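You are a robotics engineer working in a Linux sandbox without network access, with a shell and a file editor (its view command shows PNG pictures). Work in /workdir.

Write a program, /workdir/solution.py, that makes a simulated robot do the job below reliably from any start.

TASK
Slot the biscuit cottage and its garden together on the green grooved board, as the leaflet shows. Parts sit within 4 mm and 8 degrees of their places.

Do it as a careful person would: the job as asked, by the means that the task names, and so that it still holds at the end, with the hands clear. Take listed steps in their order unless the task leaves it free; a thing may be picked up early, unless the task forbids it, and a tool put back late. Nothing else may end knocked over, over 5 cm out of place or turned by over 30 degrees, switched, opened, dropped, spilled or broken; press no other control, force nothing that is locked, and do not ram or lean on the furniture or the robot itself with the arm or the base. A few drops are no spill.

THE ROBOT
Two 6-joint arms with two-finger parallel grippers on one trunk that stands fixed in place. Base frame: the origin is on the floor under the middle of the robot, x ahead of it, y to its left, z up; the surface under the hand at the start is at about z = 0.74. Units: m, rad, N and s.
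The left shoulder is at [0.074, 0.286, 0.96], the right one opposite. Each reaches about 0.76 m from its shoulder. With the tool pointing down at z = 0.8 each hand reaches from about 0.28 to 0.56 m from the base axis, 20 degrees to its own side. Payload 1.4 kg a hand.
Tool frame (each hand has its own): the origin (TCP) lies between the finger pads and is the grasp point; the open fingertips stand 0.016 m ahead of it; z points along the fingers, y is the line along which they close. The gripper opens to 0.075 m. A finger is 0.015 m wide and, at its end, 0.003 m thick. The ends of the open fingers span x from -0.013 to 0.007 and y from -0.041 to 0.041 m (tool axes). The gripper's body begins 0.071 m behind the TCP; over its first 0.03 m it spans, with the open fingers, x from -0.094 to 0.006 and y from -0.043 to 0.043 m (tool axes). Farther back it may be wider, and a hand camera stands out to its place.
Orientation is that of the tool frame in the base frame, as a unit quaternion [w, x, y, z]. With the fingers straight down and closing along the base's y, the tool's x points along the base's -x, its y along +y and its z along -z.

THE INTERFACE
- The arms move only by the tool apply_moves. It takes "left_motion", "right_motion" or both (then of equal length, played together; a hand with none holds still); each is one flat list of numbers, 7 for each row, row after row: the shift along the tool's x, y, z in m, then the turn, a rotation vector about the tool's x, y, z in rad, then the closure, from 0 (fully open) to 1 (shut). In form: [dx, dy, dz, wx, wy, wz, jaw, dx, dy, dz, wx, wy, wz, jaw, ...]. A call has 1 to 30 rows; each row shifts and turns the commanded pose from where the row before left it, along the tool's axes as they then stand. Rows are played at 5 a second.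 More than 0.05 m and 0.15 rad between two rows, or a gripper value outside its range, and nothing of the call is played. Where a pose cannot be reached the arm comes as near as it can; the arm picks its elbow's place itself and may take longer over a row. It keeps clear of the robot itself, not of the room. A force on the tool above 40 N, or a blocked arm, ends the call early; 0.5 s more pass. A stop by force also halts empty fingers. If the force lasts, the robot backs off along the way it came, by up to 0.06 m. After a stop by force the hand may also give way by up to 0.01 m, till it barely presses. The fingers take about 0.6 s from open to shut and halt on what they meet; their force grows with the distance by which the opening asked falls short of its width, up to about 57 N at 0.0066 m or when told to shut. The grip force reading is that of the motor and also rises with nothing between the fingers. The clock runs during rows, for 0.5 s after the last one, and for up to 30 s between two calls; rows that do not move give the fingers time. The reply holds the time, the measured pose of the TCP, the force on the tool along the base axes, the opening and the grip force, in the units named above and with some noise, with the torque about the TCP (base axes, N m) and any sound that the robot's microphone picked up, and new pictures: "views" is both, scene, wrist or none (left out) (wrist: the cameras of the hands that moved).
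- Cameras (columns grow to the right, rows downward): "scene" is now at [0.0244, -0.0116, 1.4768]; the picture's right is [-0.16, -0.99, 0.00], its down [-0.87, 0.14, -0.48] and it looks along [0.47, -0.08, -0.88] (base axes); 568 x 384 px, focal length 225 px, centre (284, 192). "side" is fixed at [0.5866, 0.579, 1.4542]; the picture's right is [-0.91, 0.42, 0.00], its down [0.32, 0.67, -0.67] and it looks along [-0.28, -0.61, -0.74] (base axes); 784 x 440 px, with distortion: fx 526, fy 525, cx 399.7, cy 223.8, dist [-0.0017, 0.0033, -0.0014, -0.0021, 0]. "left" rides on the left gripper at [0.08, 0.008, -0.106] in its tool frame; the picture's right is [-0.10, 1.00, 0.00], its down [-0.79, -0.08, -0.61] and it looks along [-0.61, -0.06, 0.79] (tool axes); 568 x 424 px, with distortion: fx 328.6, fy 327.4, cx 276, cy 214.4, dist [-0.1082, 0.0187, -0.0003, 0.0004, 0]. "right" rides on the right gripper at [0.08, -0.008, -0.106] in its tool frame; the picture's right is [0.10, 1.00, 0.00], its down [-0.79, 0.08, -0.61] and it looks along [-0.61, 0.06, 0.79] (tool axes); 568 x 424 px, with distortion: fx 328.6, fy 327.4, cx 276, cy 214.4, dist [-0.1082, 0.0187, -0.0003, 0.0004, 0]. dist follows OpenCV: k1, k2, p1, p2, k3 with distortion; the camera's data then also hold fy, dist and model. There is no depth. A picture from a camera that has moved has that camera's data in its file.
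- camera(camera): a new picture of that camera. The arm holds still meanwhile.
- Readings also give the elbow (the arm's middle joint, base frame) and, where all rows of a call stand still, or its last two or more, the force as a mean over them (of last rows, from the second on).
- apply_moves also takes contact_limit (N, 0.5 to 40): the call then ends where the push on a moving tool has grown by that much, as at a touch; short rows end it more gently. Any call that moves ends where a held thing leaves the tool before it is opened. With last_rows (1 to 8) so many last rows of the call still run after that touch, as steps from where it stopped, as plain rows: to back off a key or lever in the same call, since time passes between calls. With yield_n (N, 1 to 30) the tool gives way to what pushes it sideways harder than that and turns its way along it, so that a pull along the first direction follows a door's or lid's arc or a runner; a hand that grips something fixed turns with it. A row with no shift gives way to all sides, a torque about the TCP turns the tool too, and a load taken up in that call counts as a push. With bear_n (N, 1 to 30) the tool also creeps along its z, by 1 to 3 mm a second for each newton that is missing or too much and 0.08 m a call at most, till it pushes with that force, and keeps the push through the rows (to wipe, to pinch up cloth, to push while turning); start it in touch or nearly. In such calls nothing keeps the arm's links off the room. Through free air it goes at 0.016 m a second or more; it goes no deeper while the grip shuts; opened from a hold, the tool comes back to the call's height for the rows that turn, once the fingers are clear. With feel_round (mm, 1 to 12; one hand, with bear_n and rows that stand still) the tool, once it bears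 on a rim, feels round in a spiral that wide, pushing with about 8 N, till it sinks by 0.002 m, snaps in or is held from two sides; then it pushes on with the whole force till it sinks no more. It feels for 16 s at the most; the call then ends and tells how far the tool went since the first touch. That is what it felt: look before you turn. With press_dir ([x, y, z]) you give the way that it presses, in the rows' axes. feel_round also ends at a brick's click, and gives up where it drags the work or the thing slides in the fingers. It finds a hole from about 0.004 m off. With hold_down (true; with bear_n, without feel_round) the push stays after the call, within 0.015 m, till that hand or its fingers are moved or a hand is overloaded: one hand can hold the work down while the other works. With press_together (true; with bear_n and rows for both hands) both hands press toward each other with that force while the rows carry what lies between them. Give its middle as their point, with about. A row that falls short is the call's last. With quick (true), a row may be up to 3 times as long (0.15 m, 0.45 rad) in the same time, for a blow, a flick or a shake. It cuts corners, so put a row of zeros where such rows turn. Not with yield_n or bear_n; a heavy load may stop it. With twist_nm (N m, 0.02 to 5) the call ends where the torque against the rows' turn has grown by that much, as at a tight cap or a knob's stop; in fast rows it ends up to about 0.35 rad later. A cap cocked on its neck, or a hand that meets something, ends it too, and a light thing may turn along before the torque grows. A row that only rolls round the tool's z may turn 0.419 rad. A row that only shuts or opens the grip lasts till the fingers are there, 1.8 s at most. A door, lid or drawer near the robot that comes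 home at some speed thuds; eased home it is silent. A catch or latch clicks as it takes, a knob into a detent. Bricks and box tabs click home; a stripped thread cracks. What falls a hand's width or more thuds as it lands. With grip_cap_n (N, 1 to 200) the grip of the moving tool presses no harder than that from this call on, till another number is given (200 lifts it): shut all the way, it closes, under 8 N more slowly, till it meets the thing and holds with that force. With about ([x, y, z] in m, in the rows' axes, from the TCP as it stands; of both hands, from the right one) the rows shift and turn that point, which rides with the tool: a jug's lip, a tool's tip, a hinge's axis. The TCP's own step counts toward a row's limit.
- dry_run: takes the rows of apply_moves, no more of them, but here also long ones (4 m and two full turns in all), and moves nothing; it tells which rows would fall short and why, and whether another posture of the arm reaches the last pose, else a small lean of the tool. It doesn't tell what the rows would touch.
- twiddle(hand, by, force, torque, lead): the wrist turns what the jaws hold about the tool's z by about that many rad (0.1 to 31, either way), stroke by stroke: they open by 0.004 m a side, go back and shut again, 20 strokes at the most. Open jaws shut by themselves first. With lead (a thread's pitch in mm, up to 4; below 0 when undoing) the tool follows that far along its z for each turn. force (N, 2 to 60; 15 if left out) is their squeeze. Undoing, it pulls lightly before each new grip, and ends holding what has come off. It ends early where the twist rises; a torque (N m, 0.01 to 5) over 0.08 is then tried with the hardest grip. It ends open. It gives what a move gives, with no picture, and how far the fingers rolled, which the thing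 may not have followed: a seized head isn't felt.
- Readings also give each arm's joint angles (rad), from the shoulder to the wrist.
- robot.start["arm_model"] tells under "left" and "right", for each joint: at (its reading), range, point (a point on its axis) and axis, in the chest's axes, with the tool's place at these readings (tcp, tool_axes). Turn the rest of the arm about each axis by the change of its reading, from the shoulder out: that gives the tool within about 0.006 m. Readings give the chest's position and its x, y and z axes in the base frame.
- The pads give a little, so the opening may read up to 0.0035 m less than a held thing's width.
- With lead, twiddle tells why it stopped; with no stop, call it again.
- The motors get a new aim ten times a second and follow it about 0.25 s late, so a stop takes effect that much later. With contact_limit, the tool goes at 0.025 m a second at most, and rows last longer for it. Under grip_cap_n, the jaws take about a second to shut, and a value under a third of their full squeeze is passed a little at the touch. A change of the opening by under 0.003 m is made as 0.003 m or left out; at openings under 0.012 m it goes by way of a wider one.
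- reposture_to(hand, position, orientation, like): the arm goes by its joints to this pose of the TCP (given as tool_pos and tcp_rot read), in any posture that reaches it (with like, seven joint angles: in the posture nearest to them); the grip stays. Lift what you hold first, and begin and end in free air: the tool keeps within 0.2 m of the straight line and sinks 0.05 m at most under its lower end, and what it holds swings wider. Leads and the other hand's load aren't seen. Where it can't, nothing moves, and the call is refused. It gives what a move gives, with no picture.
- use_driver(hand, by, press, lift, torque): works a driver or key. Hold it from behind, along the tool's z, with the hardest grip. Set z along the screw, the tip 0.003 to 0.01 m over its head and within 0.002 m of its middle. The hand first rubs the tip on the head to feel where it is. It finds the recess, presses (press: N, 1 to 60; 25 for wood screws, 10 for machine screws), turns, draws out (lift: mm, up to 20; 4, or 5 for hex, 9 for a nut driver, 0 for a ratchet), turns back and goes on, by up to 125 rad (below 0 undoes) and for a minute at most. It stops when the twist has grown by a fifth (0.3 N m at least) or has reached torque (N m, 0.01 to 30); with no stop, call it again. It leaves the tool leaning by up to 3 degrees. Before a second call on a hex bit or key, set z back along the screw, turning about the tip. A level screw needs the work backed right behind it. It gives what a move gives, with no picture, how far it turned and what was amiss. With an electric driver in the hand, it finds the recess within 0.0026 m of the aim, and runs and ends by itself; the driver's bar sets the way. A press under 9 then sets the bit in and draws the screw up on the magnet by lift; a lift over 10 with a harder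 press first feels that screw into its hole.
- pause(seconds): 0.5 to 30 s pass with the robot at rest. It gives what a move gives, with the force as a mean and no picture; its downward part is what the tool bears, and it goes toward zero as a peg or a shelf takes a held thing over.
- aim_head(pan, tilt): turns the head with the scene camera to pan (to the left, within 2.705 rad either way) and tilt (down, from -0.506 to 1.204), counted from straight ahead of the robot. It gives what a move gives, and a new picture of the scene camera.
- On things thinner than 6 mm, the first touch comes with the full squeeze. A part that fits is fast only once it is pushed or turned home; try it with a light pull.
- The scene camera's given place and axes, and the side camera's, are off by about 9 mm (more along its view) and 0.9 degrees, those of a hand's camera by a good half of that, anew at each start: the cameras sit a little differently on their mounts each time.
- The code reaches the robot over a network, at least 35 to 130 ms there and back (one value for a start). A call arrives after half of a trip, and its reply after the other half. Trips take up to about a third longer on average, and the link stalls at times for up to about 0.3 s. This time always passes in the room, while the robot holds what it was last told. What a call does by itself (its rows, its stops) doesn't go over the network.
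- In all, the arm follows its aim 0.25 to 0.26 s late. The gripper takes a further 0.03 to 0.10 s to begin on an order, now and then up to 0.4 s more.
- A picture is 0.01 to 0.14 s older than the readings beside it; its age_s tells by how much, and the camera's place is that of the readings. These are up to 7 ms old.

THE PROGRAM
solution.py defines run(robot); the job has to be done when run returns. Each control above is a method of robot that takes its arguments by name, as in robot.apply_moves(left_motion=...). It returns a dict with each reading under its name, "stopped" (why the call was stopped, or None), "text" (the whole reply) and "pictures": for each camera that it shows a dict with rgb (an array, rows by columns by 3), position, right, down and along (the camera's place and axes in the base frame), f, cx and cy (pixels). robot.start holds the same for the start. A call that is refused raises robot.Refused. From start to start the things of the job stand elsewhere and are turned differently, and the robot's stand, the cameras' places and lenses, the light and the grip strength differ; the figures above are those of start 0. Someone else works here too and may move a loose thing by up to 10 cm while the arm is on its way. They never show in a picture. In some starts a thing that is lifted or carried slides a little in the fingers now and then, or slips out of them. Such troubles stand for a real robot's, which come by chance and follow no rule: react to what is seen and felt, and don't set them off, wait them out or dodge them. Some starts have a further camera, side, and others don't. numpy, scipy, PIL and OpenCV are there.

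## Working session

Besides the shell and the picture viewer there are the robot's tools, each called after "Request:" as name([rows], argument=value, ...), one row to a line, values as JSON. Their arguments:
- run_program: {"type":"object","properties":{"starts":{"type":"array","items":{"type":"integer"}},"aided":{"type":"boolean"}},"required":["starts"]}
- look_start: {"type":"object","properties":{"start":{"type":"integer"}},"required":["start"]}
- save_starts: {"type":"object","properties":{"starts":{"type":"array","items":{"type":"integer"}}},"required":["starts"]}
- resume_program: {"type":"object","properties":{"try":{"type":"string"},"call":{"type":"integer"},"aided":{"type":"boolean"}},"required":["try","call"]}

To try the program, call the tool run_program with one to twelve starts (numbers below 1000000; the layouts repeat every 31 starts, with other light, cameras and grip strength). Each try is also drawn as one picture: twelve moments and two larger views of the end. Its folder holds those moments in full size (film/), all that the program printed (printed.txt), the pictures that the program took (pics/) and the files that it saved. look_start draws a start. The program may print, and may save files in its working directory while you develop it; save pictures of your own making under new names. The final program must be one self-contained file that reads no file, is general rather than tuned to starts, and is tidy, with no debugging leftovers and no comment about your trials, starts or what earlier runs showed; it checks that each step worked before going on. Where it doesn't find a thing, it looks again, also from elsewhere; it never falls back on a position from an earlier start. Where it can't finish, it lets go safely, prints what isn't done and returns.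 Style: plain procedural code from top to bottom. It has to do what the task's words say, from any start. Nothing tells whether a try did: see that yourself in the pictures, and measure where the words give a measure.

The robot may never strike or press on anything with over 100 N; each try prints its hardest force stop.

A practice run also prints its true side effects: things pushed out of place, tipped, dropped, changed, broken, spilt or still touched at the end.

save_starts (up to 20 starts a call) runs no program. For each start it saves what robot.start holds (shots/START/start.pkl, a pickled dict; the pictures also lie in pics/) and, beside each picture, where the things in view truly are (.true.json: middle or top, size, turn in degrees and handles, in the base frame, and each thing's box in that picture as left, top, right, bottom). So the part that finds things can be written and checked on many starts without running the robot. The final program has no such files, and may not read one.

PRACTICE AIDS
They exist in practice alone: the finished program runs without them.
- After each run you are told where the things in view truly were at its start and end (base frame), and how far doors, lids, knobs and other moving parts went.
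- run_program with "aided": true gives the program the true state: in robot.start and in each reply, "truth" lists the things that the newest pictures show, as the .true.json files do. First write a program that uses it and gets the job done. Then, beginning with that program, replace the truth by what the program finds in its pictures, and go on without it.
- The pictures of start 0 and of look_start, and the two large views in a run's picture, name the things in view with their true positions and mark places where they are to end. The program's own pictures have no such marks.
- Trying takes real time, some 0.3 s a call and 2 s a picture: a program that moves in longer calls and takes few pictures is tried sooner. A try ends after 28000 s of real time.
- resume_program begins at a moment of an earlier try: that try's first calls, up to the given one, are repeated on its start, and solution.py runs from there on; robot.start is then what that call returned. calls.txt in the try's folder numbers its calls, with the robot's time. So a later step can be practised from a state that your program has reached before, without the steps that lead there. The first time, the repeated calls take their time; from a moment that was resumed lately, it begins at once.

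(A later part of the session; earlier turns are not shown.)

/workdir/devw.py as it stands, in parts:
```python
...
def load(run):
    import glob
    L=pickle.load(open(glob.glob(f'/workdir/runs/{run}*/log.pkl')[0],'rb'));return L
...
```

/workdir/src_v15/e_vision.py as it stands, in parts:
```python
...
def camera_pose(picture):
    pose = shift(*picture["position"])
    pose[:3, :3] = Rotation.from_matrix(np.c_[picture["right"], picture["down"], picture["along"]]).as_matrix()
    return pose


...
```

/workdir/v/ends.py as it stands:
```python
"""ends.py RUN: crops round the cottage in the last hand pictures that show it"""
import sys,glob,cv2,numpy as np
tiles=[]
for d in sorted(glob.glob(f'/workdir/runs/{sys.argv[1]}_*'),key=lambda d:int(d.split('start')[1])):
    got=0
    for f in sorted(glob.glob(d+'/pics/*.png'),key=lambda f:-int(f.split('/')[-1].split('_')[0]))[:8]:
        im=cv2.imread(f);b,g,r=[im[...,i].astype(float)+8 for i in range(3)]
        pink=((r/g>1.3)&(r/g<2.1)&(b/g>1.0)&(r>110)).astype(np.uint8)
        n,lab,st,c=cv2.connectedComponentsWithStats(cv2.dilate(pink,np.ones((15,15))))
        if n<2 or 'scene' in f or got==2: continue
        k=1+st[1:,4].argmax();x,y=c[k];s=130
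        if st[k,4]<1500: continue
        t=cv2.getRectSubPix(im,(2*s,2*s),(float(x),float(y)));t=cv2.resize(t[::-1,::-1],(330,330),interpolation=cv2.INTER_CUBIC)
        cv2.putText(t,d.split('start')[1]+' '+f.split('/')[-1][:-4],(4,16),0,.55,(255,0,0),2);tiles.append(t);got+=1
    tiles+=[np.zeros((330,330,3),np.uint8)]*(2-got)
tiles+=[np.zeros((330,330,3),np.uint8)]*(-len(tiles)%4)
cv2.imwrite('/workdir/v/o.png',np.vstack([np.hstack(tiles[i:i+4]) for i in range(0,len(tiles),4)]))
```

Request:
run_program(starts=[176,177,178,179,180,181,182,183,184,185])

```text
start 176: the program ran to its end; ended at 902 s after 458 calls; force stops 0; side effects: none; picture: runs/077_start176/film.png
truly, at the start (base frame, m): grooved board middle [0.379, -0.068, 0.747], turned -95.0 degrees; wall biscuit middle [0.439, 0.207, 0.778], turned -89.0 degrees; wall biscuit middle [0.397, 0.207, 0.778], turned -89.0 degrees; gable biscuit middle [0.523, 0.209, 0.807], turned -89.0 degrees; gable biscuit middle [0.481, 0.208, 0.807], turned -89.0 degrees; cleft tree biscuit middle [0.385, -0.386, 0.784], turned -93.0 degrees; pointed tree biscuit middle [0.434, -0.297, 0.793], turned -93.0 degrees; frog biscuit middle [0.389, -0.295, 0.775], turned -93.0 degrees; toadstool biscuit middle [0.34, -0.384, 0.772], turned -93.0 degrees; fence biscuit middle [0.295, -0.382, 0.767], turned -93.0 degrees; fence biscuit middle [0.299, -0.29, 0.767], turned -93.0 degrees; fence biscuit middle [0.25, -0.38, 0.767], turned -93.0 degrees; fence biscuit middle [0.254, -0.288, 0.767], turned -93.0 degrees; gate biscuit middle [0.344, -0.292, 0.771], turned -93.0 degrees; roof biscuit middle [0.308, 0.2, 0.744], turned -87.0 degrees; roof biscuit middle [0.213, 0.204, 0.744], turned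 -86.0 degrees
truly, at the end (base frame, m): grooved board middle [0.379, -0.07, 0.747], turned -95.0 degrees; wall biscuit middle [0.421, 0.007, 0.775], turned 175.0 degrees; wall biscuit middle [0.415, -0.065, 0.775], turned 175.0 degrees; gable biscuit middle [0.382, -0.026, 0.804], turned -95.0 degrees; gable biscuit middle [0.453, -0.032, 0.804], turned -95.0 degrees; cleft tree biscuit middle [0.427, -0.156, 0.781], turned -95.0 degrees; pointed tree biscuit middle [0.428, -0.156, 0.79], turned -5.0 degrees; frog biscuit middle [0.339, -0.129, 0.772], turned -95.0 degrees; toadstool biscuit middle [0.334, 0.019, 0.769], turned 85.0 degrees; fence biscuit middle [0.295, -0.382, 0.767], turned -93.0 degrees; fence biscuit middle [0.299, -0.29, 0.767], turned -93.0 degrees; fence biscuit middle [0.25, -0.38, 0.767], turned -93.0 degrees; fence biscuit middle [0.254, -0.288, 0.767], turned -93.0 degrees; gate biscuit middle [0.344, -0.292, 0.771], turned -93.0 degrees; roof biscuit middle [0.414, -0.067, 0.825], turned 175.0 degrees; roof biscuit middle [0.42, 0.009, 0.825], turned 175.0 degrees
Not done: 1 x gumdrop not in place.
Not done: 1 x gate not in place.
Not done: 4 x fence not in place.

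start 177: the program ran to its end; ended at 1205 s after 650 calls; force stops 0; side effects: none; picture: runs/077_start177/film.png
truly, at the start (base frame, m): grooved board middle [0.406, -0.025, 0.747], turned -88.0 degrees; wall biscuit middle [0.429, 0.283, 0.778], turned -93.0 degrees; wall biscuit middle [0.387, 0.286, 0.778], turned -93.0 degrees; gable biscuit middle [0.513, 0.278, 0.807], turned -93.0 degrees; gable biscuit middle [0.471, 0.281, 0.807], turned -93.0 degrees; cleft tree biscuit middle [0.46, -0.336, 0.784], turned -90.0 degrees; pointed tree biscuit middle [0.505, -0.244, 0.793], turned -90.0 degrees; frog biscuit middle [0.46, -0.244, 0.775], turned -90.0 degrees; toadstool biscuit middle [0.415, -0.336, 0.772], turned -90.0 degrees; fence biscuit middle [0.37, -0.336, 0.767], turned -90.0 degrees; fence biscuit middle [0.37, -0.244, 0.767], turned -90.0 degrees; fence biscuit middle [0.325, -0.336, 0.767], turned -90.0 degrees; fence biscuit middle [0.325, -0.244, 0.767], turned -90.0 degrees; gate biscuit middle [0.415, -0.244, 0.771], turned -90.0 degrees; roof biscuit middle [0.316, 0.272, 0.744], turned -87.0 degrees; roof biscuit middle [0.226, 0.192, 0.744], turned -77.0 degrees
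truly, at the end (base frame, m): grooved board middle [0.405, -0.025, 0.747], turned -88.0 degrees; wall biscuit middle [0.437, 0.058, 0.775], turned -178.0 degrees; wall biscuit middle [0.439, -0.014, 0.775], turned -178.0 degrees; gable biscuit middle [0.473, 0.023, 0.804], turned -88.0 degrees; gable biscuit middle [0.403, 0.02, 0.804], turned -88.0 degrees; cleft tree biscuit middle [0.463, -0.104, 0.781], turned -88.0 degrees; pointed tree biscuit middle [0.463, -0.104, 0.79], turned 2.0 degrees; frog biscuit middle [0.373, -0.087, 0.772], turned -88.0 degrees; toadstool biscuit middle [0.349, 0.058, 0.769], turned -88.0 degrees; fence biscuit middle [0.31, 0.043, 0.764], turned 92.0 degrees; fence biscuit middle [0.317, -0.101, 0.764], turned -88.0 degrees; fence biscuit middle [0.36, 0.106, 0.764], turned 2.0 degrees; fence biscuit middle [0.371, -0.158, 0.764], turned -178.0 degrees; gate biscuit middle [0.313, -0.029, 0.768], turned 92.0 degrees; roof biscuit middle [0.439, -0.016, 0.825], turned -178.0 degrees; roof biscuit middle [0.437, 0.06, 0.825], turned 2.0 degrees

start 178: the program ran to its end; ended at 1174 s after 688 calls; force stops 0; side effects: none; picture: runs/077_start178/film.png
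truly, at the start (base frame, m): grooved board middle [0.461, -0.059, 0.747], turned 100.0 degrees; wall biscuit middle [0.478, 0.19, 0.778], turned -88.0 degrees; wall biscuit middle [0.436, 0.188, 0.778], turned -88.0 degrees; gable biscuit middle [0.562, 0.194, 0.807], turned -88.0 degrees; gable biscuit middle [0.52, 0.192, 0.807], turned -88.0 degrees; cleft tree biscuit middle [0.53, -0.416, 0.784], turned -93.0 degrees; pointed tree biscuit middle [0.58, -0.327, 0.793], turned -93.0 degrees; frog biscuit middle [0.535, -0.324, 0.775], turned -93.0 degrees; toadstool biscuit middle [0.485, -0.414, 0.772], turned -93.0 degrees; fence biscuit middle [0.44, -0.411, 0.767], turned -93.0 degrees; fence biscuit middle [0.445, -0.319, 0.767], turned -93.0 degrees; fence biscuit middle [0.396, -0.409, 0.767], turned -93.0 degrees; fence biscuit middle [0.4, -0.317, 0.767], turned -93.0 degrees; gate biscuit middle [0.49, -0.322, 0.771], turned -93.0 degrees; roof biscuit middle [0.354, 0.195, 0.744], turned -91.0 degrees; roof biscuit middle [0.257, 0.23, 0.744], turned -85.0 degrees
truly, at the end (base frame, m): grooved board middle [0.461, -0.059, 0.747], turned 100.0 degrees; wall biscuit middle [0.428, -0.075, 0.775], turned -170.0 degrees; wall biscuit middle [0.441, -0.145, 0.775], turned -170.0 degrees; gable biscuit middle [0.401, -0.117, 0.804], turned -80.0 degrees; gable biscuit middle [0.469, -0.104, 0.804], turned -80.0 degrees; cleft tree biscuit middle [0.392, 0.011, 0.781], turned -80.0 degrees; pointed tree biscuit middle [0.392, 0.011, 0.79], turned 10.0 degrees; frog biscuit middle [0.484, 0.008, 0.772], turned -79.0 degrees; toadstool biscuit middle [0.528, -0.133, 0.769], turned -79.0 degrees; fence biscuit middle [0.524, -0.182, 0.764], turned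 -170.0 degrees; fence biscuit middle [0.564, -0.113, 0.764], turned 100.0 degrees; fence biscuit middle [0.538, 0.029, 0.764], turned 100.0 degrees; fence biscuit middle [0.476, 0.078, 0.764], turned -169.0 degrees; gate biscuit middle [0.551, -0.043, 0.768], turned -80.0 degrees; roof biscuit middle [0.442, -0.148, 0.824], turned -169.0 degrees; roof biscuit middle [0.429, -0.073, 0.824], turned -169.0 degrees

start 179: the program ran to its end; ended at 1258 s after 699 calls; force stops 0; side effects: none; picture: runs/077_start179/film.png
truly, at the start (base frame, m): grooved board middle [0.39, -0.017, 0.747], turned -4.0 degrees; wall biscuit middle [0.498, 0.221, 0.778], turned -92.0 degrees; wall biscuit middle [0.456, 0.223, 0.778], turned -92.0 degrees; gable biscuit middle [0.582, 0.218, 0.807], turned -92.0 degrees; gable biscuit middle [0.54, 0.219, 0.807], turned -92.0 degrees; cleft tree biscuit middle [0.49, -0.31, 0.784], turned -88.0 degrees; pointed tree biscuit middle [0.532, -0.216, 0.793], turned -88.0 degrees; frog biscuit middle [0.487, -0.218, 0.775], turned -88.0 degrees; toadstool biscuit middle [0.445, -0.312, 0.772], turned -88.0 degrees; fence biscuit middle [0.4, -0.313, 0.767], turned -88.0 degrees; fence biscuit middle [0.397, -0.221, 0.767], turned -88.0 degrees; fence biscuit middle [0.355, -0.315, 0.767], turned -88.0 degrees; fence biscuit middle [0.352, -0.223, 0.767], turned -88.0 degrees; gate biscuit middle [0.442, -0.22, 0.771], turned -88.0 degrees; roof biscuit middle [0.359, 0.255, 0.744], turned -89.0 degrees; roof biscuit middle [0.263, 0.251, 0.744], turned -81.0 degrees
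truly, at the end (base frame, m): grooved board middle [0.403, -0.019, 0.747], turned -5.0 degrees; wall biscuit middle [0.397, 0.017, 0.775], turned -95.0 degrees; wall biscuit middle [0.326, 0.023, 0.775], turned -95.0 degrees; gable biscuit middle [0.365, 0.055, 0.804], turned 175.0 degrees; gable biscuit middle [0.359, -0.015, 0.804], turned 175.0 degrees; cleft tree biscuit middle [0.49, 0.029, 0.781], turned -5.0 degrees; pointed tree biscuit middle [0.49, 0.029, 0.79], turned -94.0 degrees; frog biscuit middle [0.462, -0.059, 0.772], turned -5.0 degrees; toadstool biscuit middle [0.314, -0.064, 0.769], turned -5.0 degrees; fence biscuit middle [0.268, -0.047, 0.764], turned 85.0 degrees; fence biscuit middle [0.467, -0.117, 0.764], turned -5.0 degrees; fence biscuit middle [0.531, -0.07, 0.764], turned -95.0 degrees; fence biscuit middle [0.323, -0.104, 0.764], turned -5.0 degrees; gate biscuit middle [0.396, -0.11, 0.768], turned -5.0 degrees; roof biscuit middle [0.324, 0.023, 0.824], turned -95.0 degrees; roof biscuit middle [0.4, 0.016, 0.824], turned -95.0 degrees

start 180: the program ran to its end; ended at 1346 s after 683 calls; force stops 0; side effects: none; picture: runs/077_start180/film.png
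truly, at the start (base frame, m): grooved board middle [0.437, -0.092, 0.747], turned 178.0 degrees; wall biscuit middle [0.544, 0.163, 0.778], turned -98.0 degrees; wall biscuit middle [0.503, 0.168, 0.778], turned -98.0 degrees; gable biscuit middle [0.628, 0.152, 0.807], turned -98.0 degrees; gable biscuit middle [0.586, 0.157, 0.807], turned -98.0 degrees; cleft tree biscuit middle [0.577, -0.371, 0.784], turned -86.0 degrees; pointed tree biscuit middle [0.616, -0.277, 0.793], turned -86.0 degrees; frog biscuit middle [0.571, -0.279, 0.775], turned -86.0 degrees; toadstool biscuit middle [0.532, -0.374, 0.772], turned -86.0 degrees; fence biscuit middle [0.487, -0.377, 0.767], turned -86.0 degrees; fence biscuit middle [0.481, -0.285, 0.767], turned -86.0 degrees; fence biscuit middle [0.442, -0.38, 0.767], turned -86.0 degrees; fence biscuit middle [0.436, -0.288, 0.767], turned -86.0 degrees; gate biscuit middle [0.526, -0.282, 0.771], turned -86.0 degrees; roof biscuit middle [0.407, 0.155, 0.744], turned -85.0 degrees; roof biscuit middle [0.319, 0.158, 0.744], turned -87.0 degrees
truly, at the end (base frame, m): grooved board middle [0.403, -0.096, 0.747], turned 170.0 degrees; wall biscuit middle [0.406, -0.132, 0.775], turned -100.0 degrees; wall biscuit middle [0.477, -0.144, 0.775], turned -100.0 degrees; gable biscuit middle [0.435, -0.172, 0.804], turned 170.0 degrees; gable biscuit middle [0.447, -0.103, 0.804], turned 170.0 degrees; cleft tree biscuit middle [0.313, -0.136, 0.781], turned -10.0 degrees; pointed tree biscuit middle [0.313, -0.136, 0.79], turned -100.0 degrees; frog biscuit middle [0.348, -0.051, 0.772], turned -10.0 degrees; toadstool biscuit middle [0.496, -0.058, 0.769], turned -10.0 degrees; fence biscuit middle [0.54, -0.079, 0.764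], turned -100.0 degrees; fence biscuit middle [0.349, 0.008, 0.764], turned -10.0 degrees; fence biscuit middle [0.28, -0.034, 0.764], turned -100.0 degrees; fence biscuit middle [0.49, -0.017, 0.764], turned -10.0 degrees; gate biscuit middle [0.419, -0.005, 0.768], turned -10.0 degrees; roof biscuit middle [0.478, -0.145, 0.824], turned -100.0 degrees; roof biscuit middle [0.403, -0.132, 0.824], turned -100.0 degrees

start 181: the program ran to its end; ended at 1449 s after 745 calls; force stops 0; side effects: none; picture: runs/077_start181/film.png
truly, at the start (base frame, m): grooved board middle [0.408, 0.004, 0.747], turned -163.0 degrees; wall biscuit middle [0.492, 0.274, 0.778], turned -79.0 degrees; wall biscuit middle [0.451, 0.266, 0.778], turned -79.0 degrees; gable biscuit middle [0.574, 0.29, 0.807], turned -79.0 degrees; gable biscuit middle [0.533, 0.282, 0.807], turned -79.0 degrees; cleft tree biscuit middle [0.519, -0.347, 0.784], turned -90.0 degrees; pointed tree biscuit middle [0.563, -0.255, 0.793], turned -90.0 degrees; frog biscuit middle [0.518, -0.255, 0.775], turned -90.0 degrees; toadstool biscuit middle [0.474, -0.347, 0.772], turned -90.0 degrees; fence biscuit middle [0.429, -0.347, 0.767], turned -90.0 degrees; fence biscuit middle [0.428, -0.255, 0.767], turned -90.0 degrees; fence biscuit middle [0.384, -0.348, 0.767], turned -90.0 degrees; fence biscuit middle [0.383, -0.256, 0.767], turned -90.0 degrees; gate biscuit middle [0.473, -0.255, 0.771], turned -90.0 degrees; roof biscuit middle [0.365, 0.245, 0.744], turned -93.0 degrees; roof biscuit middle [0.286, 0.233, 0.744], turned -91.0 degrees
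truly, at the end (base frame, m): grooved board middle [0.398, 0.04, 0.747], turned -163.0 degrees; wall biscuit middle [0.417, 0.008, 0.775], turned -73.0 degrees; wall biscuit middle [0.486, 0.029, 0.775], turned -73.0 degrees; gable biscuit middle [0.462, -0.015, 0.804], turned -163.0 degrees; gable biscuit middle [0.442, 0.052, 0.804], turned -163.0 degrees; cleft tree biscuit middle [0.336, -0.037, 0.781], turned -163.0 degrees; pointed tree biscuit middle [0.336, -0.037, 0.79], turned -73.0 degrees; frog biscuit middle [0.328, 0.055, 0.772], turned 17.0 degrees; toadstool biscuit middle [0.465, 0.115, 0.769], turned 17.0 degrees; fence biscuit middle [0.441, 0.149, 0.764], turned 17.0 degrees; fence biscuit middle [0.261, 0.04, 0.764], turned -73.0 degrees; fence biscuit middle [0.303, 0.107, 0.764], turned 17.0 degrees; fence biscuit middle [0.513, 0.115, 0.764], turned -73.0 degrees; gate biscuit middle [0.372, 0.127, 0.768], turned 17.0 degrees; roof biscuit middle [0.416, 0.007, 0.824], turned 107.0 degrees; roof biscuit middle [0.489, 0.029, 0.824], turned -73.0 degrees

start 182: the program ran to its end; ended at 1175 s after 670 calls; force stops 0; side effects: none; picture: runs/077_start182/film.png
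truly, at the start (base frame, m): grooved board middle [0.407, -0.077, 0.747], turned 3.0 degrees; wall biscuit middle [0.494, 0.154, 0.778], turned -89.0 degrees; wall biscuit middle [0.452, 0.153, 0.778], turned -89.0 degrees; gable biscuit middle [0.578, 0.155, 0.807], turned -89.0 degrees; gable biscuit middle [0.536, 0.155, 0.807], turned -89.0 degrees; cleft tree biscuit middle [0.535, -0.413, 0.784], turned -79.0 degrees; pointed tree biscuit middle [0.563, -0.315, 0.793], turned -79.0 degrees; frog biscuit middle [0.518, -0.323, 0.775], turned -79.0 degrees; toadstool biscuit middle [0.491, -0.421, 0.772], turned -79.0 degrees; fence biscuit middle [0.447, -0.43, 0.767], turned -79.0 degrees; fence biscuit middle [0.43, -0.339, 0.767], turned -79.0 degrees; fence biscuit middle [0.403, -0.438, 0.767], turned -79.0 degrees; fence biscuit middle [0.386, -0.348, 0.767], turned -79.0 degrees; gate biscuit middle [0.474, -0.331, 0.771], turned -79.0 degrees; roof biscuit middle [0.375, 0.148, 0.744], turned -92.0 degrees; roof biscuit middle [0.257, 0.111, 0.744], turned -94.0 degrees
truly, at the end (base frame, m): grooved board middle [0.377, -0.167, 0.747], turned 4.0 degrees; wall biscuit middle [0.293, -0.139, 0.775], turned -85.0 degrees; wall biscuit middle [0.365, -0.134, 0.775], turned -85.0 degrees; gable biscuit middle [0.327, -0.102, 0.804], turned -175.0 degrees; gable biscuit middle [0.333, -0.171, 0.804], turned -175.0 degrees; cleft tree biscuit middle [0.454, -0.106, 0.781], turned 4.0 degrees; pointed tree biscuit middle [0.454, -0.107, 0.79], turned -86.0 degrees; frog biscuit middle [0.441, -0.198, 0.772], turned -176.0 degrees; toadstool biscuit middle [0.297, -0.227, 0.769], turned -175.0 degrees; fence biscuit middle [0.248, -0.218, 0.764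], turned -86.0 degrees; fence biscuit middle [0.511, -0.197, 0.764], turned -86.0 degrees; fence biscuit middle [0.313, -0.265, 0.764], turned -176.0 degrees; fence biscuit middle [0.456, -0.253, 0.764], turned -176.0 degrees; gate biscuit middle [0.384, -0.259, 0.768], turned -175.0 degrees; roof biscuit middle [0.368, -0.134, 0.824], turned -85.0 degrees; roof biscuit middle [0.292, -0.14, 0.824], turned -85.0 degrees

start 183: the program ran to its end; ended at 1364 s after 769 calls; force stops 0; side effects: none; picture: runs/077_start183/film.png
truly, at the start (base frame, m): grooved board middle [0.339, -0.108, 0.747], turned -94.0 degrees; wall biscuit middle [0.425, 0.177, 0.778], turned -86.0 degrees; wall biscuit middle [0.383, 0.174, 0.778], turned -86.0 degrees; gable biscuit middle [0.508, 0.183, 0.807], turned -86.0 degrees; gable biscuit middle [0.467, 0.18, 0.807], turned -86.0 degrees; cleft tree biscuit middle [0.463, -0.428, 0.784], turned -87.0 degrees; pointed tree biscuit middle [0.504, -0.333, 0.793], turned -87.0 degrees; frog biscuit middle [0.459, -0.336, 0.775], turned -87.0 degrees; toadstool biscuit middle [0.418, -0.43, 0.772], turned -87.0 degrees; fence biscuit middle [0.373, -0.432, 0.767], turned -87.0 degrees; fence biscuit middle [0.369, -0.34, 0.767], turned -87.0 degrees; fence biscuit middle [0.328, -0.434, 0.767], turned -87.0 degrees; fence biscuit middle [0.324, -0.342, 0.767], turned -87.0 degrees; gate biscuit middle [0.414, -0.338, 0.771], turned -87.0 degrees; roof biscuit middle [0.312, 0.141, 0.744], turned -92.0 degrees; roof biscuit middle [0.213, 0.148, 0.744], turned -88.0 degrees
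truly, at the end (base frame, m): grooved board middle [0.339, -0.108, 0.747], turned -94.0 degrees; wall biscuit middle [0.381, -0.031, 0.775], turned 176.0 degrees; wall biscuit middle [0.376, -0.102, 0.775], turned 176.0 degrees; gable biscuit middle [0.413, -0.069, 0.804], turned -94.0 degrees; gable biscuit middle [0.343, -0.064, 0.804], turned -95.0 degrees; cleft tree biscuit middle [0.388, -0.194, 0.781], turned -94.0 degrees; pointed tree biscuit middle [0.388, -0.194, 0.79], turned -4.0 degrees; frog biscuit middle [0.3, -0.168, 0.772], turned -95.0 degrees; toadstool biscuit middle [0.293, -0.02, 0.769], turned 86.0 degrees; fence biscuit middle [0.242, -0.173, 0.764], turned -95.0 degrees; fence biscuit middle [0.253, -0.03, 0.764], turned -95.0 degrees; fence biscuit middle [0.29, -0.237, 0.764], turned 176.0 degrees; fence biscuit middle [0.31, 0.027, 0.764], turned -4.0 degrees; gate biscuit middle [0.248, -0.102, 0.768], turned 85.0 degrees; roof biscuit middle [0.376, -0.104, 0.824], turned 176.0 degrees; roof biscuit middle [0.382, -0.028, 0.824], turned -4.0 degrees

start 184: the program ran to its end; ended at 1063 s after 602 calls; force stops 0; side effects: none; picture: runs/077_start184/film.png
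truly, at the start (base frame, m): grooved board middle [0.489, -0.004, 0.747], turned -89.0 degrees; wall biscuit middle [0.523, 0.281, 0.778], turned -92.0 degrees; wall biscuit middle [0.481, 0.283, 0.778], turned -92.0 degrees; gable biscuit middle [0.607, 0.279, 0.807], turned -92.0 degrees; gable biscuit middle [0.565, 0.28, 0.807], turned -92.0 degrees; cleft tree biscuit middle [0.571, -0.318, 0.784], turned -89.0 degrees; pointed tree biscuit middle [0.613, -0.225, 0.793], turned -89.0 degrees; frog biscuit middle [0.568, -0.226, 0.775], turned -89.0 degrees; toadstool biscuit middle [0.526, -0.319, 0.772], turned -89.0 degrees; fence biscuit middle [0.481, -0.32, 0.767], turned -89.0 degrees; fence biscuit middle [0.478, -0.228, 0.767], turned -89.0 degrees; fence biscuit middle [0.436, -0.321, 0.767], turned -89.0 degrees; fence biscuit middle [0.433, -0.229, 0.767], turned -89.0 degrees; gate biscuit middle [0.523, -0.227, 0.771], turned -89.0 degrees; roof biscuit middle [0.412, 0.262, 0.744], turned -87.0 degrees; roof biscuit middle [0.321, 0.136, 0.744], turned -79.0 degrees
truly, at the end (base frame, m): grooved board middle [0.489, -0.004, 0.747], turned -89.0 degrees; wall biscuit middle [0.523, 0.078, 0.775], turned -179.0 degrees; wall biscuit middle [0.524, 0.006, 0.775], turned -179.0 degrees; gable biscuit middle [0.489, 0.041, 0.804], turned -89.0 degrees; gable biscuit middle [0.559, 0.042, 0.804], turned -89.0 degrees; cleft tree biscuit middle [0.544, -0.085, 0.781], turned -89.0 degrees; pointed tree biscuit middle [0.544, -0.086, 0.79], turned -1.0 degrees; frog biscuit middle [0.455, -0.066, 0.772], turned -90.0 degrees; toadstool biscuit middle [0.435, 0.081, 0.769], turned -89.0 degrees; fence biscuit middle [0.447, 0.128, 0.764], turned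 1.0 degrees; fence biscuit middle [0.398, -0.076, 0.764], turned -89.0 degrees; fence biscuit middle [0.45, -0.136, 0.764], turned -179.0 degrees; fence biscuit middle [0.396, 0.067, 0.764], turned -90.0 degrees; gate biscuit middle [0.397, -0.004, 0.768], turned -89.0 degrees; roof biscuit middle [0.524, 0.08, 0.824], turned -179.0 degrees; roof biscuit middle [0.525, 0.004, 0.824], turned -179.0 degrees

start 185: the program ran to its end; ended at 1072 s after 639 calls; force stops 0; side effects: none; picture: runs/077_start185/film.png
truly, at the start (base frame, m): grooved board middle [0.479, -0.064, 0.747], turned -91.0 degrees; wall biscuit middle [0.578, 0.219, 0.778], turned -98.0 degrees; wall biscuit middle [0.536, 0.226, 0.778], turned -98.0 degrees; gable biscuit middle [0.661, 0.207, 0.807], turned -98.0 degrees; gable biscuit middle [0.62, 0.213, 0.807], turned -98.0 degrees; cleft tree biscuit middle [0.581, -0.38, 0.784], turned -93.0 degrees; pointed tree biscuit middle [0.631, -0.29, 0.793], turned -93.0 degrees; frog biscuit middle [0.586, -0.288, 0.775], turned -93.0 degrees; toadstool biscuit middle [0.536, -0.377, 0.772], turned -93.0 degrees; fence biscuit middle [0.491, -0.375, 0.767], turned -93.0 degrees; fence biscuit middle [0.496, -0.283, 0.767], turned -93.0 degrees; fence biscuit middle [0.446, -0.372, 0.767], turned -93.0 degrees; fence biscuit middle [0.451, -0.28, 0.767], turned -93.0 degrees; gate biscuit middle [0.541, -0.285, 0.771], turned -93.0 degrees; roof biscuit middle [0.455, 0.196, 0.744], turned -86.0 degrees; roof biscuit middle [0.369, 0.167, 0.744], turned -85.0 degrees
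truly, at the end (base frame, m): grooved board middle [0.479, -0.064, 0.747], turned -91.0 degrees; wall biscuit middle [0.516, 0.016, 0.775], turned 179.0 degrees; wall biscuit middle [0.514, -0.056, 0.775], turned 179.0 degrees; gable biscuit middle [0.551, -0.021, 0.804], turned -91.0 degrees; gable biscuit middle [0.48, -0.02, 0.804], turned -92.0 degrees; cleft tree biscuit middle [0.532, -0.147, 0.781], turned -91.0 degrees; pointed tree biscuit middle [0.532, -0.147, 0.79], turned -1.0 degrees; frog biscuit middle [0.443, -0.125, 0.772], turned -92.0 degrees; toadstool biscuit middle [0.428, 0.022, 0.769], turned -91.0 degrees; fence biscuit middle [0.436, -0.195, 0.764], turned 179.0 degrees; fence biscuit middle [0.385, -0.134, 0.764], turned -91.0 degrees; fence biscuit middle [0.389, 0.01, 0.764], turned -92.0 degrees; fence biscuit middle [0.442, 0.069, 0.764], turned -1.0 degrees; gate biscuit middle [0.387, -0.063, 0.768], turned -91.0 degrees; roof biscuit middle [0.517, 0.018, 0.825], turned 179.0 degrees; roof biscuit middle [0.515, -0.058, 0.825], turned 179.0 degrees
```

```bash
cd /workdir && python3 v/ends.py 077 && tail -25 runs/077_start176/calls.txt | cut -c1-160; ls runs/077_start176/pics | tail -12
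```

```text
434 824.3 s apply_moves
435 829.9 s apply_moves
436 830.0 s camera
437 831.9 s apply_moves
438 832.9 s apply_moves
439 834.3 s apply_moves
440 835.4 s apply_moves
441 837.4 s apply_moves
442 839.4 s apply_moves
443 841.4 s apply_moves
444 843.4 s apply_moves
445 845.4 s apply_moves
446 847.5 s apply_moves
447 849.5 s apply_moves
448 850.5 s apply_moves
449 851.5 s apply_moves
450 852.9 s apply_moves
451 854.7 s apply_moves
452 854.8 s camera
453 859.7 s apply_moves
454 859.8 s camera
455 865.7 s apply_moves
456 866.9 s apply_moves
457 867.0 s camera
458 902.0 s apply_moves
475_right.json
475_right.png
478_right.json
478_right.png
482_right.json
482_right.png
498_right.json
498_right.png
500_scene.json
500_scene.png
503_right.json
503_right.png
```

View /workdir/runs/077_start176/film.png

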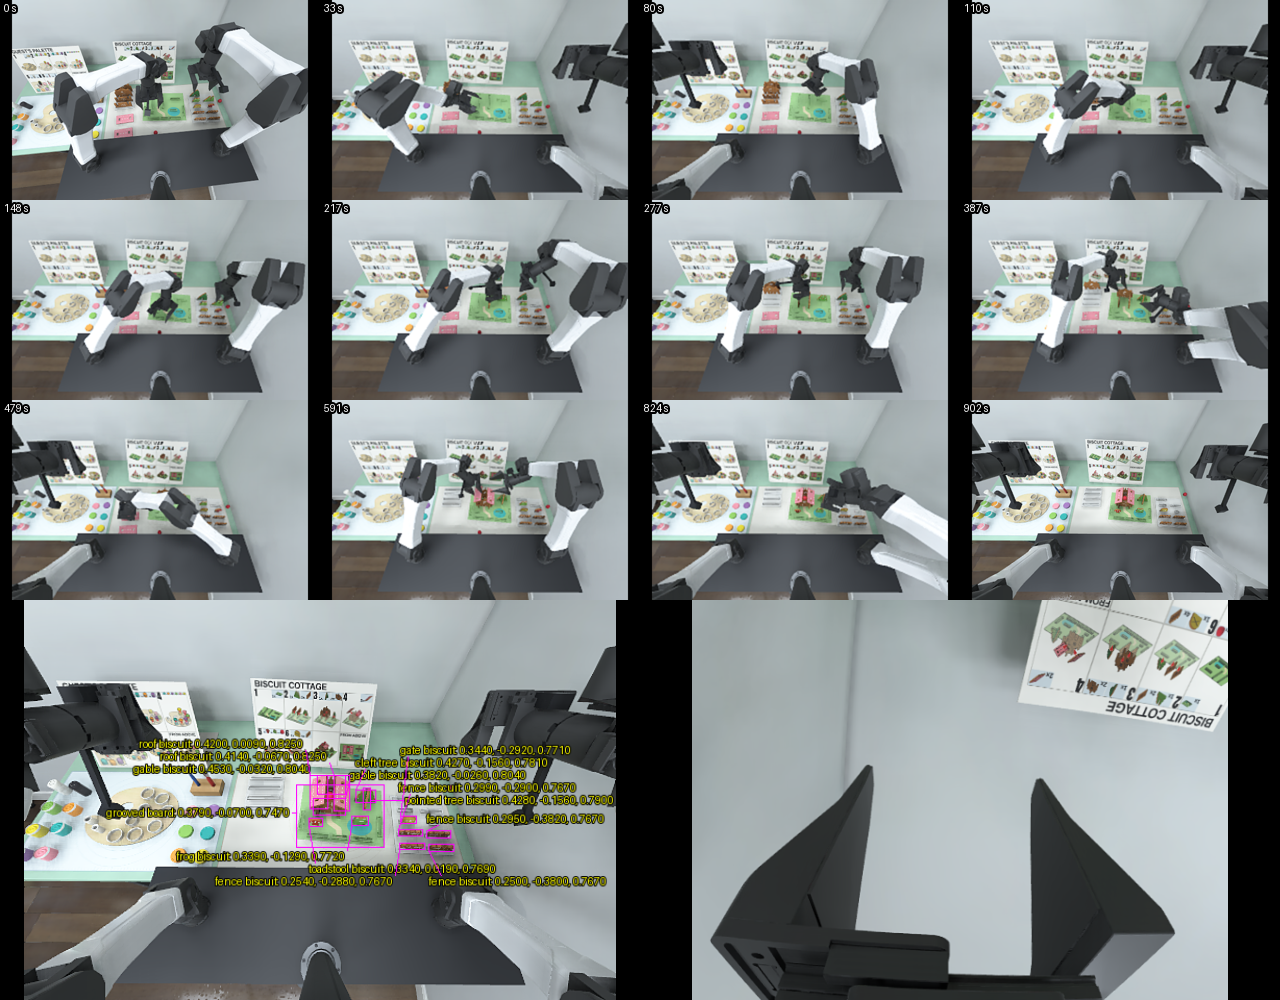

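View /workdir/v/o.png

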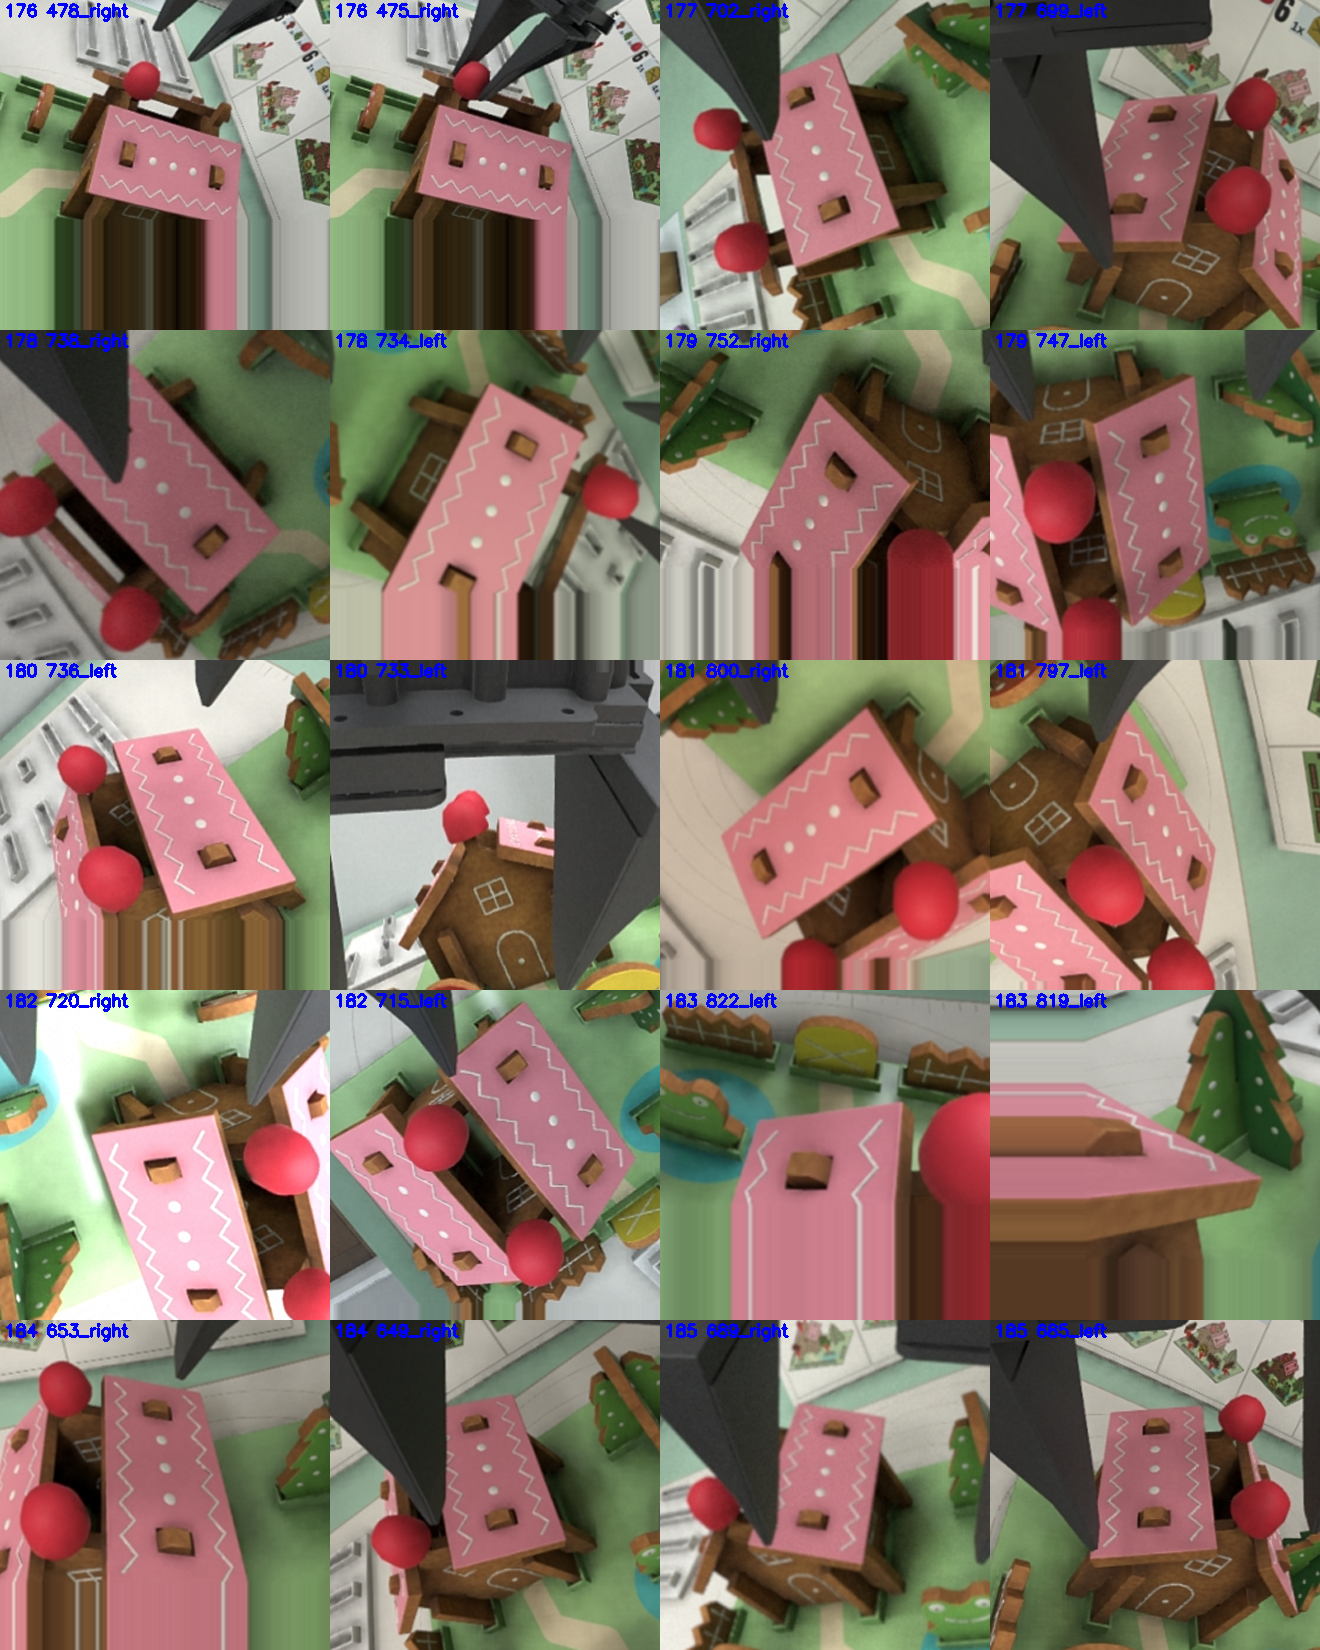

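```bash
cd /workdir && python3 - <<'EOF'
import cv2,numpy as np,json
d='runs/077_start176/pics/'
T=[]
for n in ['475_right','478_right','482_right','498_right','500_scene','503_right']:
    im=cv2.imread(d+n+'.png');im=cv2.copyMakeBorder(im,0,424-im.shape[0],0,0,0)
    j=json.load(open(d+n+'.json'));cv2.putText(im,n+' '+str(np.round(j['position'],3)),(4,16),0,.55,(255,0,0),2);T.append(im)
cv2.imwrite('v/o2.png',np.vstack([np.hstack(T[:3]),np.hstack(T[3:])]))
EOF
python3 -c "
import json
print(json.load(open('/workdir/layout.json'))['21'])"; ls /workdir/runs | grep -E "start(21|52|83|114|145)$"
```

```text
{'wall': -0.495, 'leaflet': -0.25, 'gum': [[0.378, -0.481], [0.201, -0.001]]}
019_start21
020_start21
021_start21
023_start21
028_start21
030_start21
035_start52
048_start52
066_start145
067_start52
```

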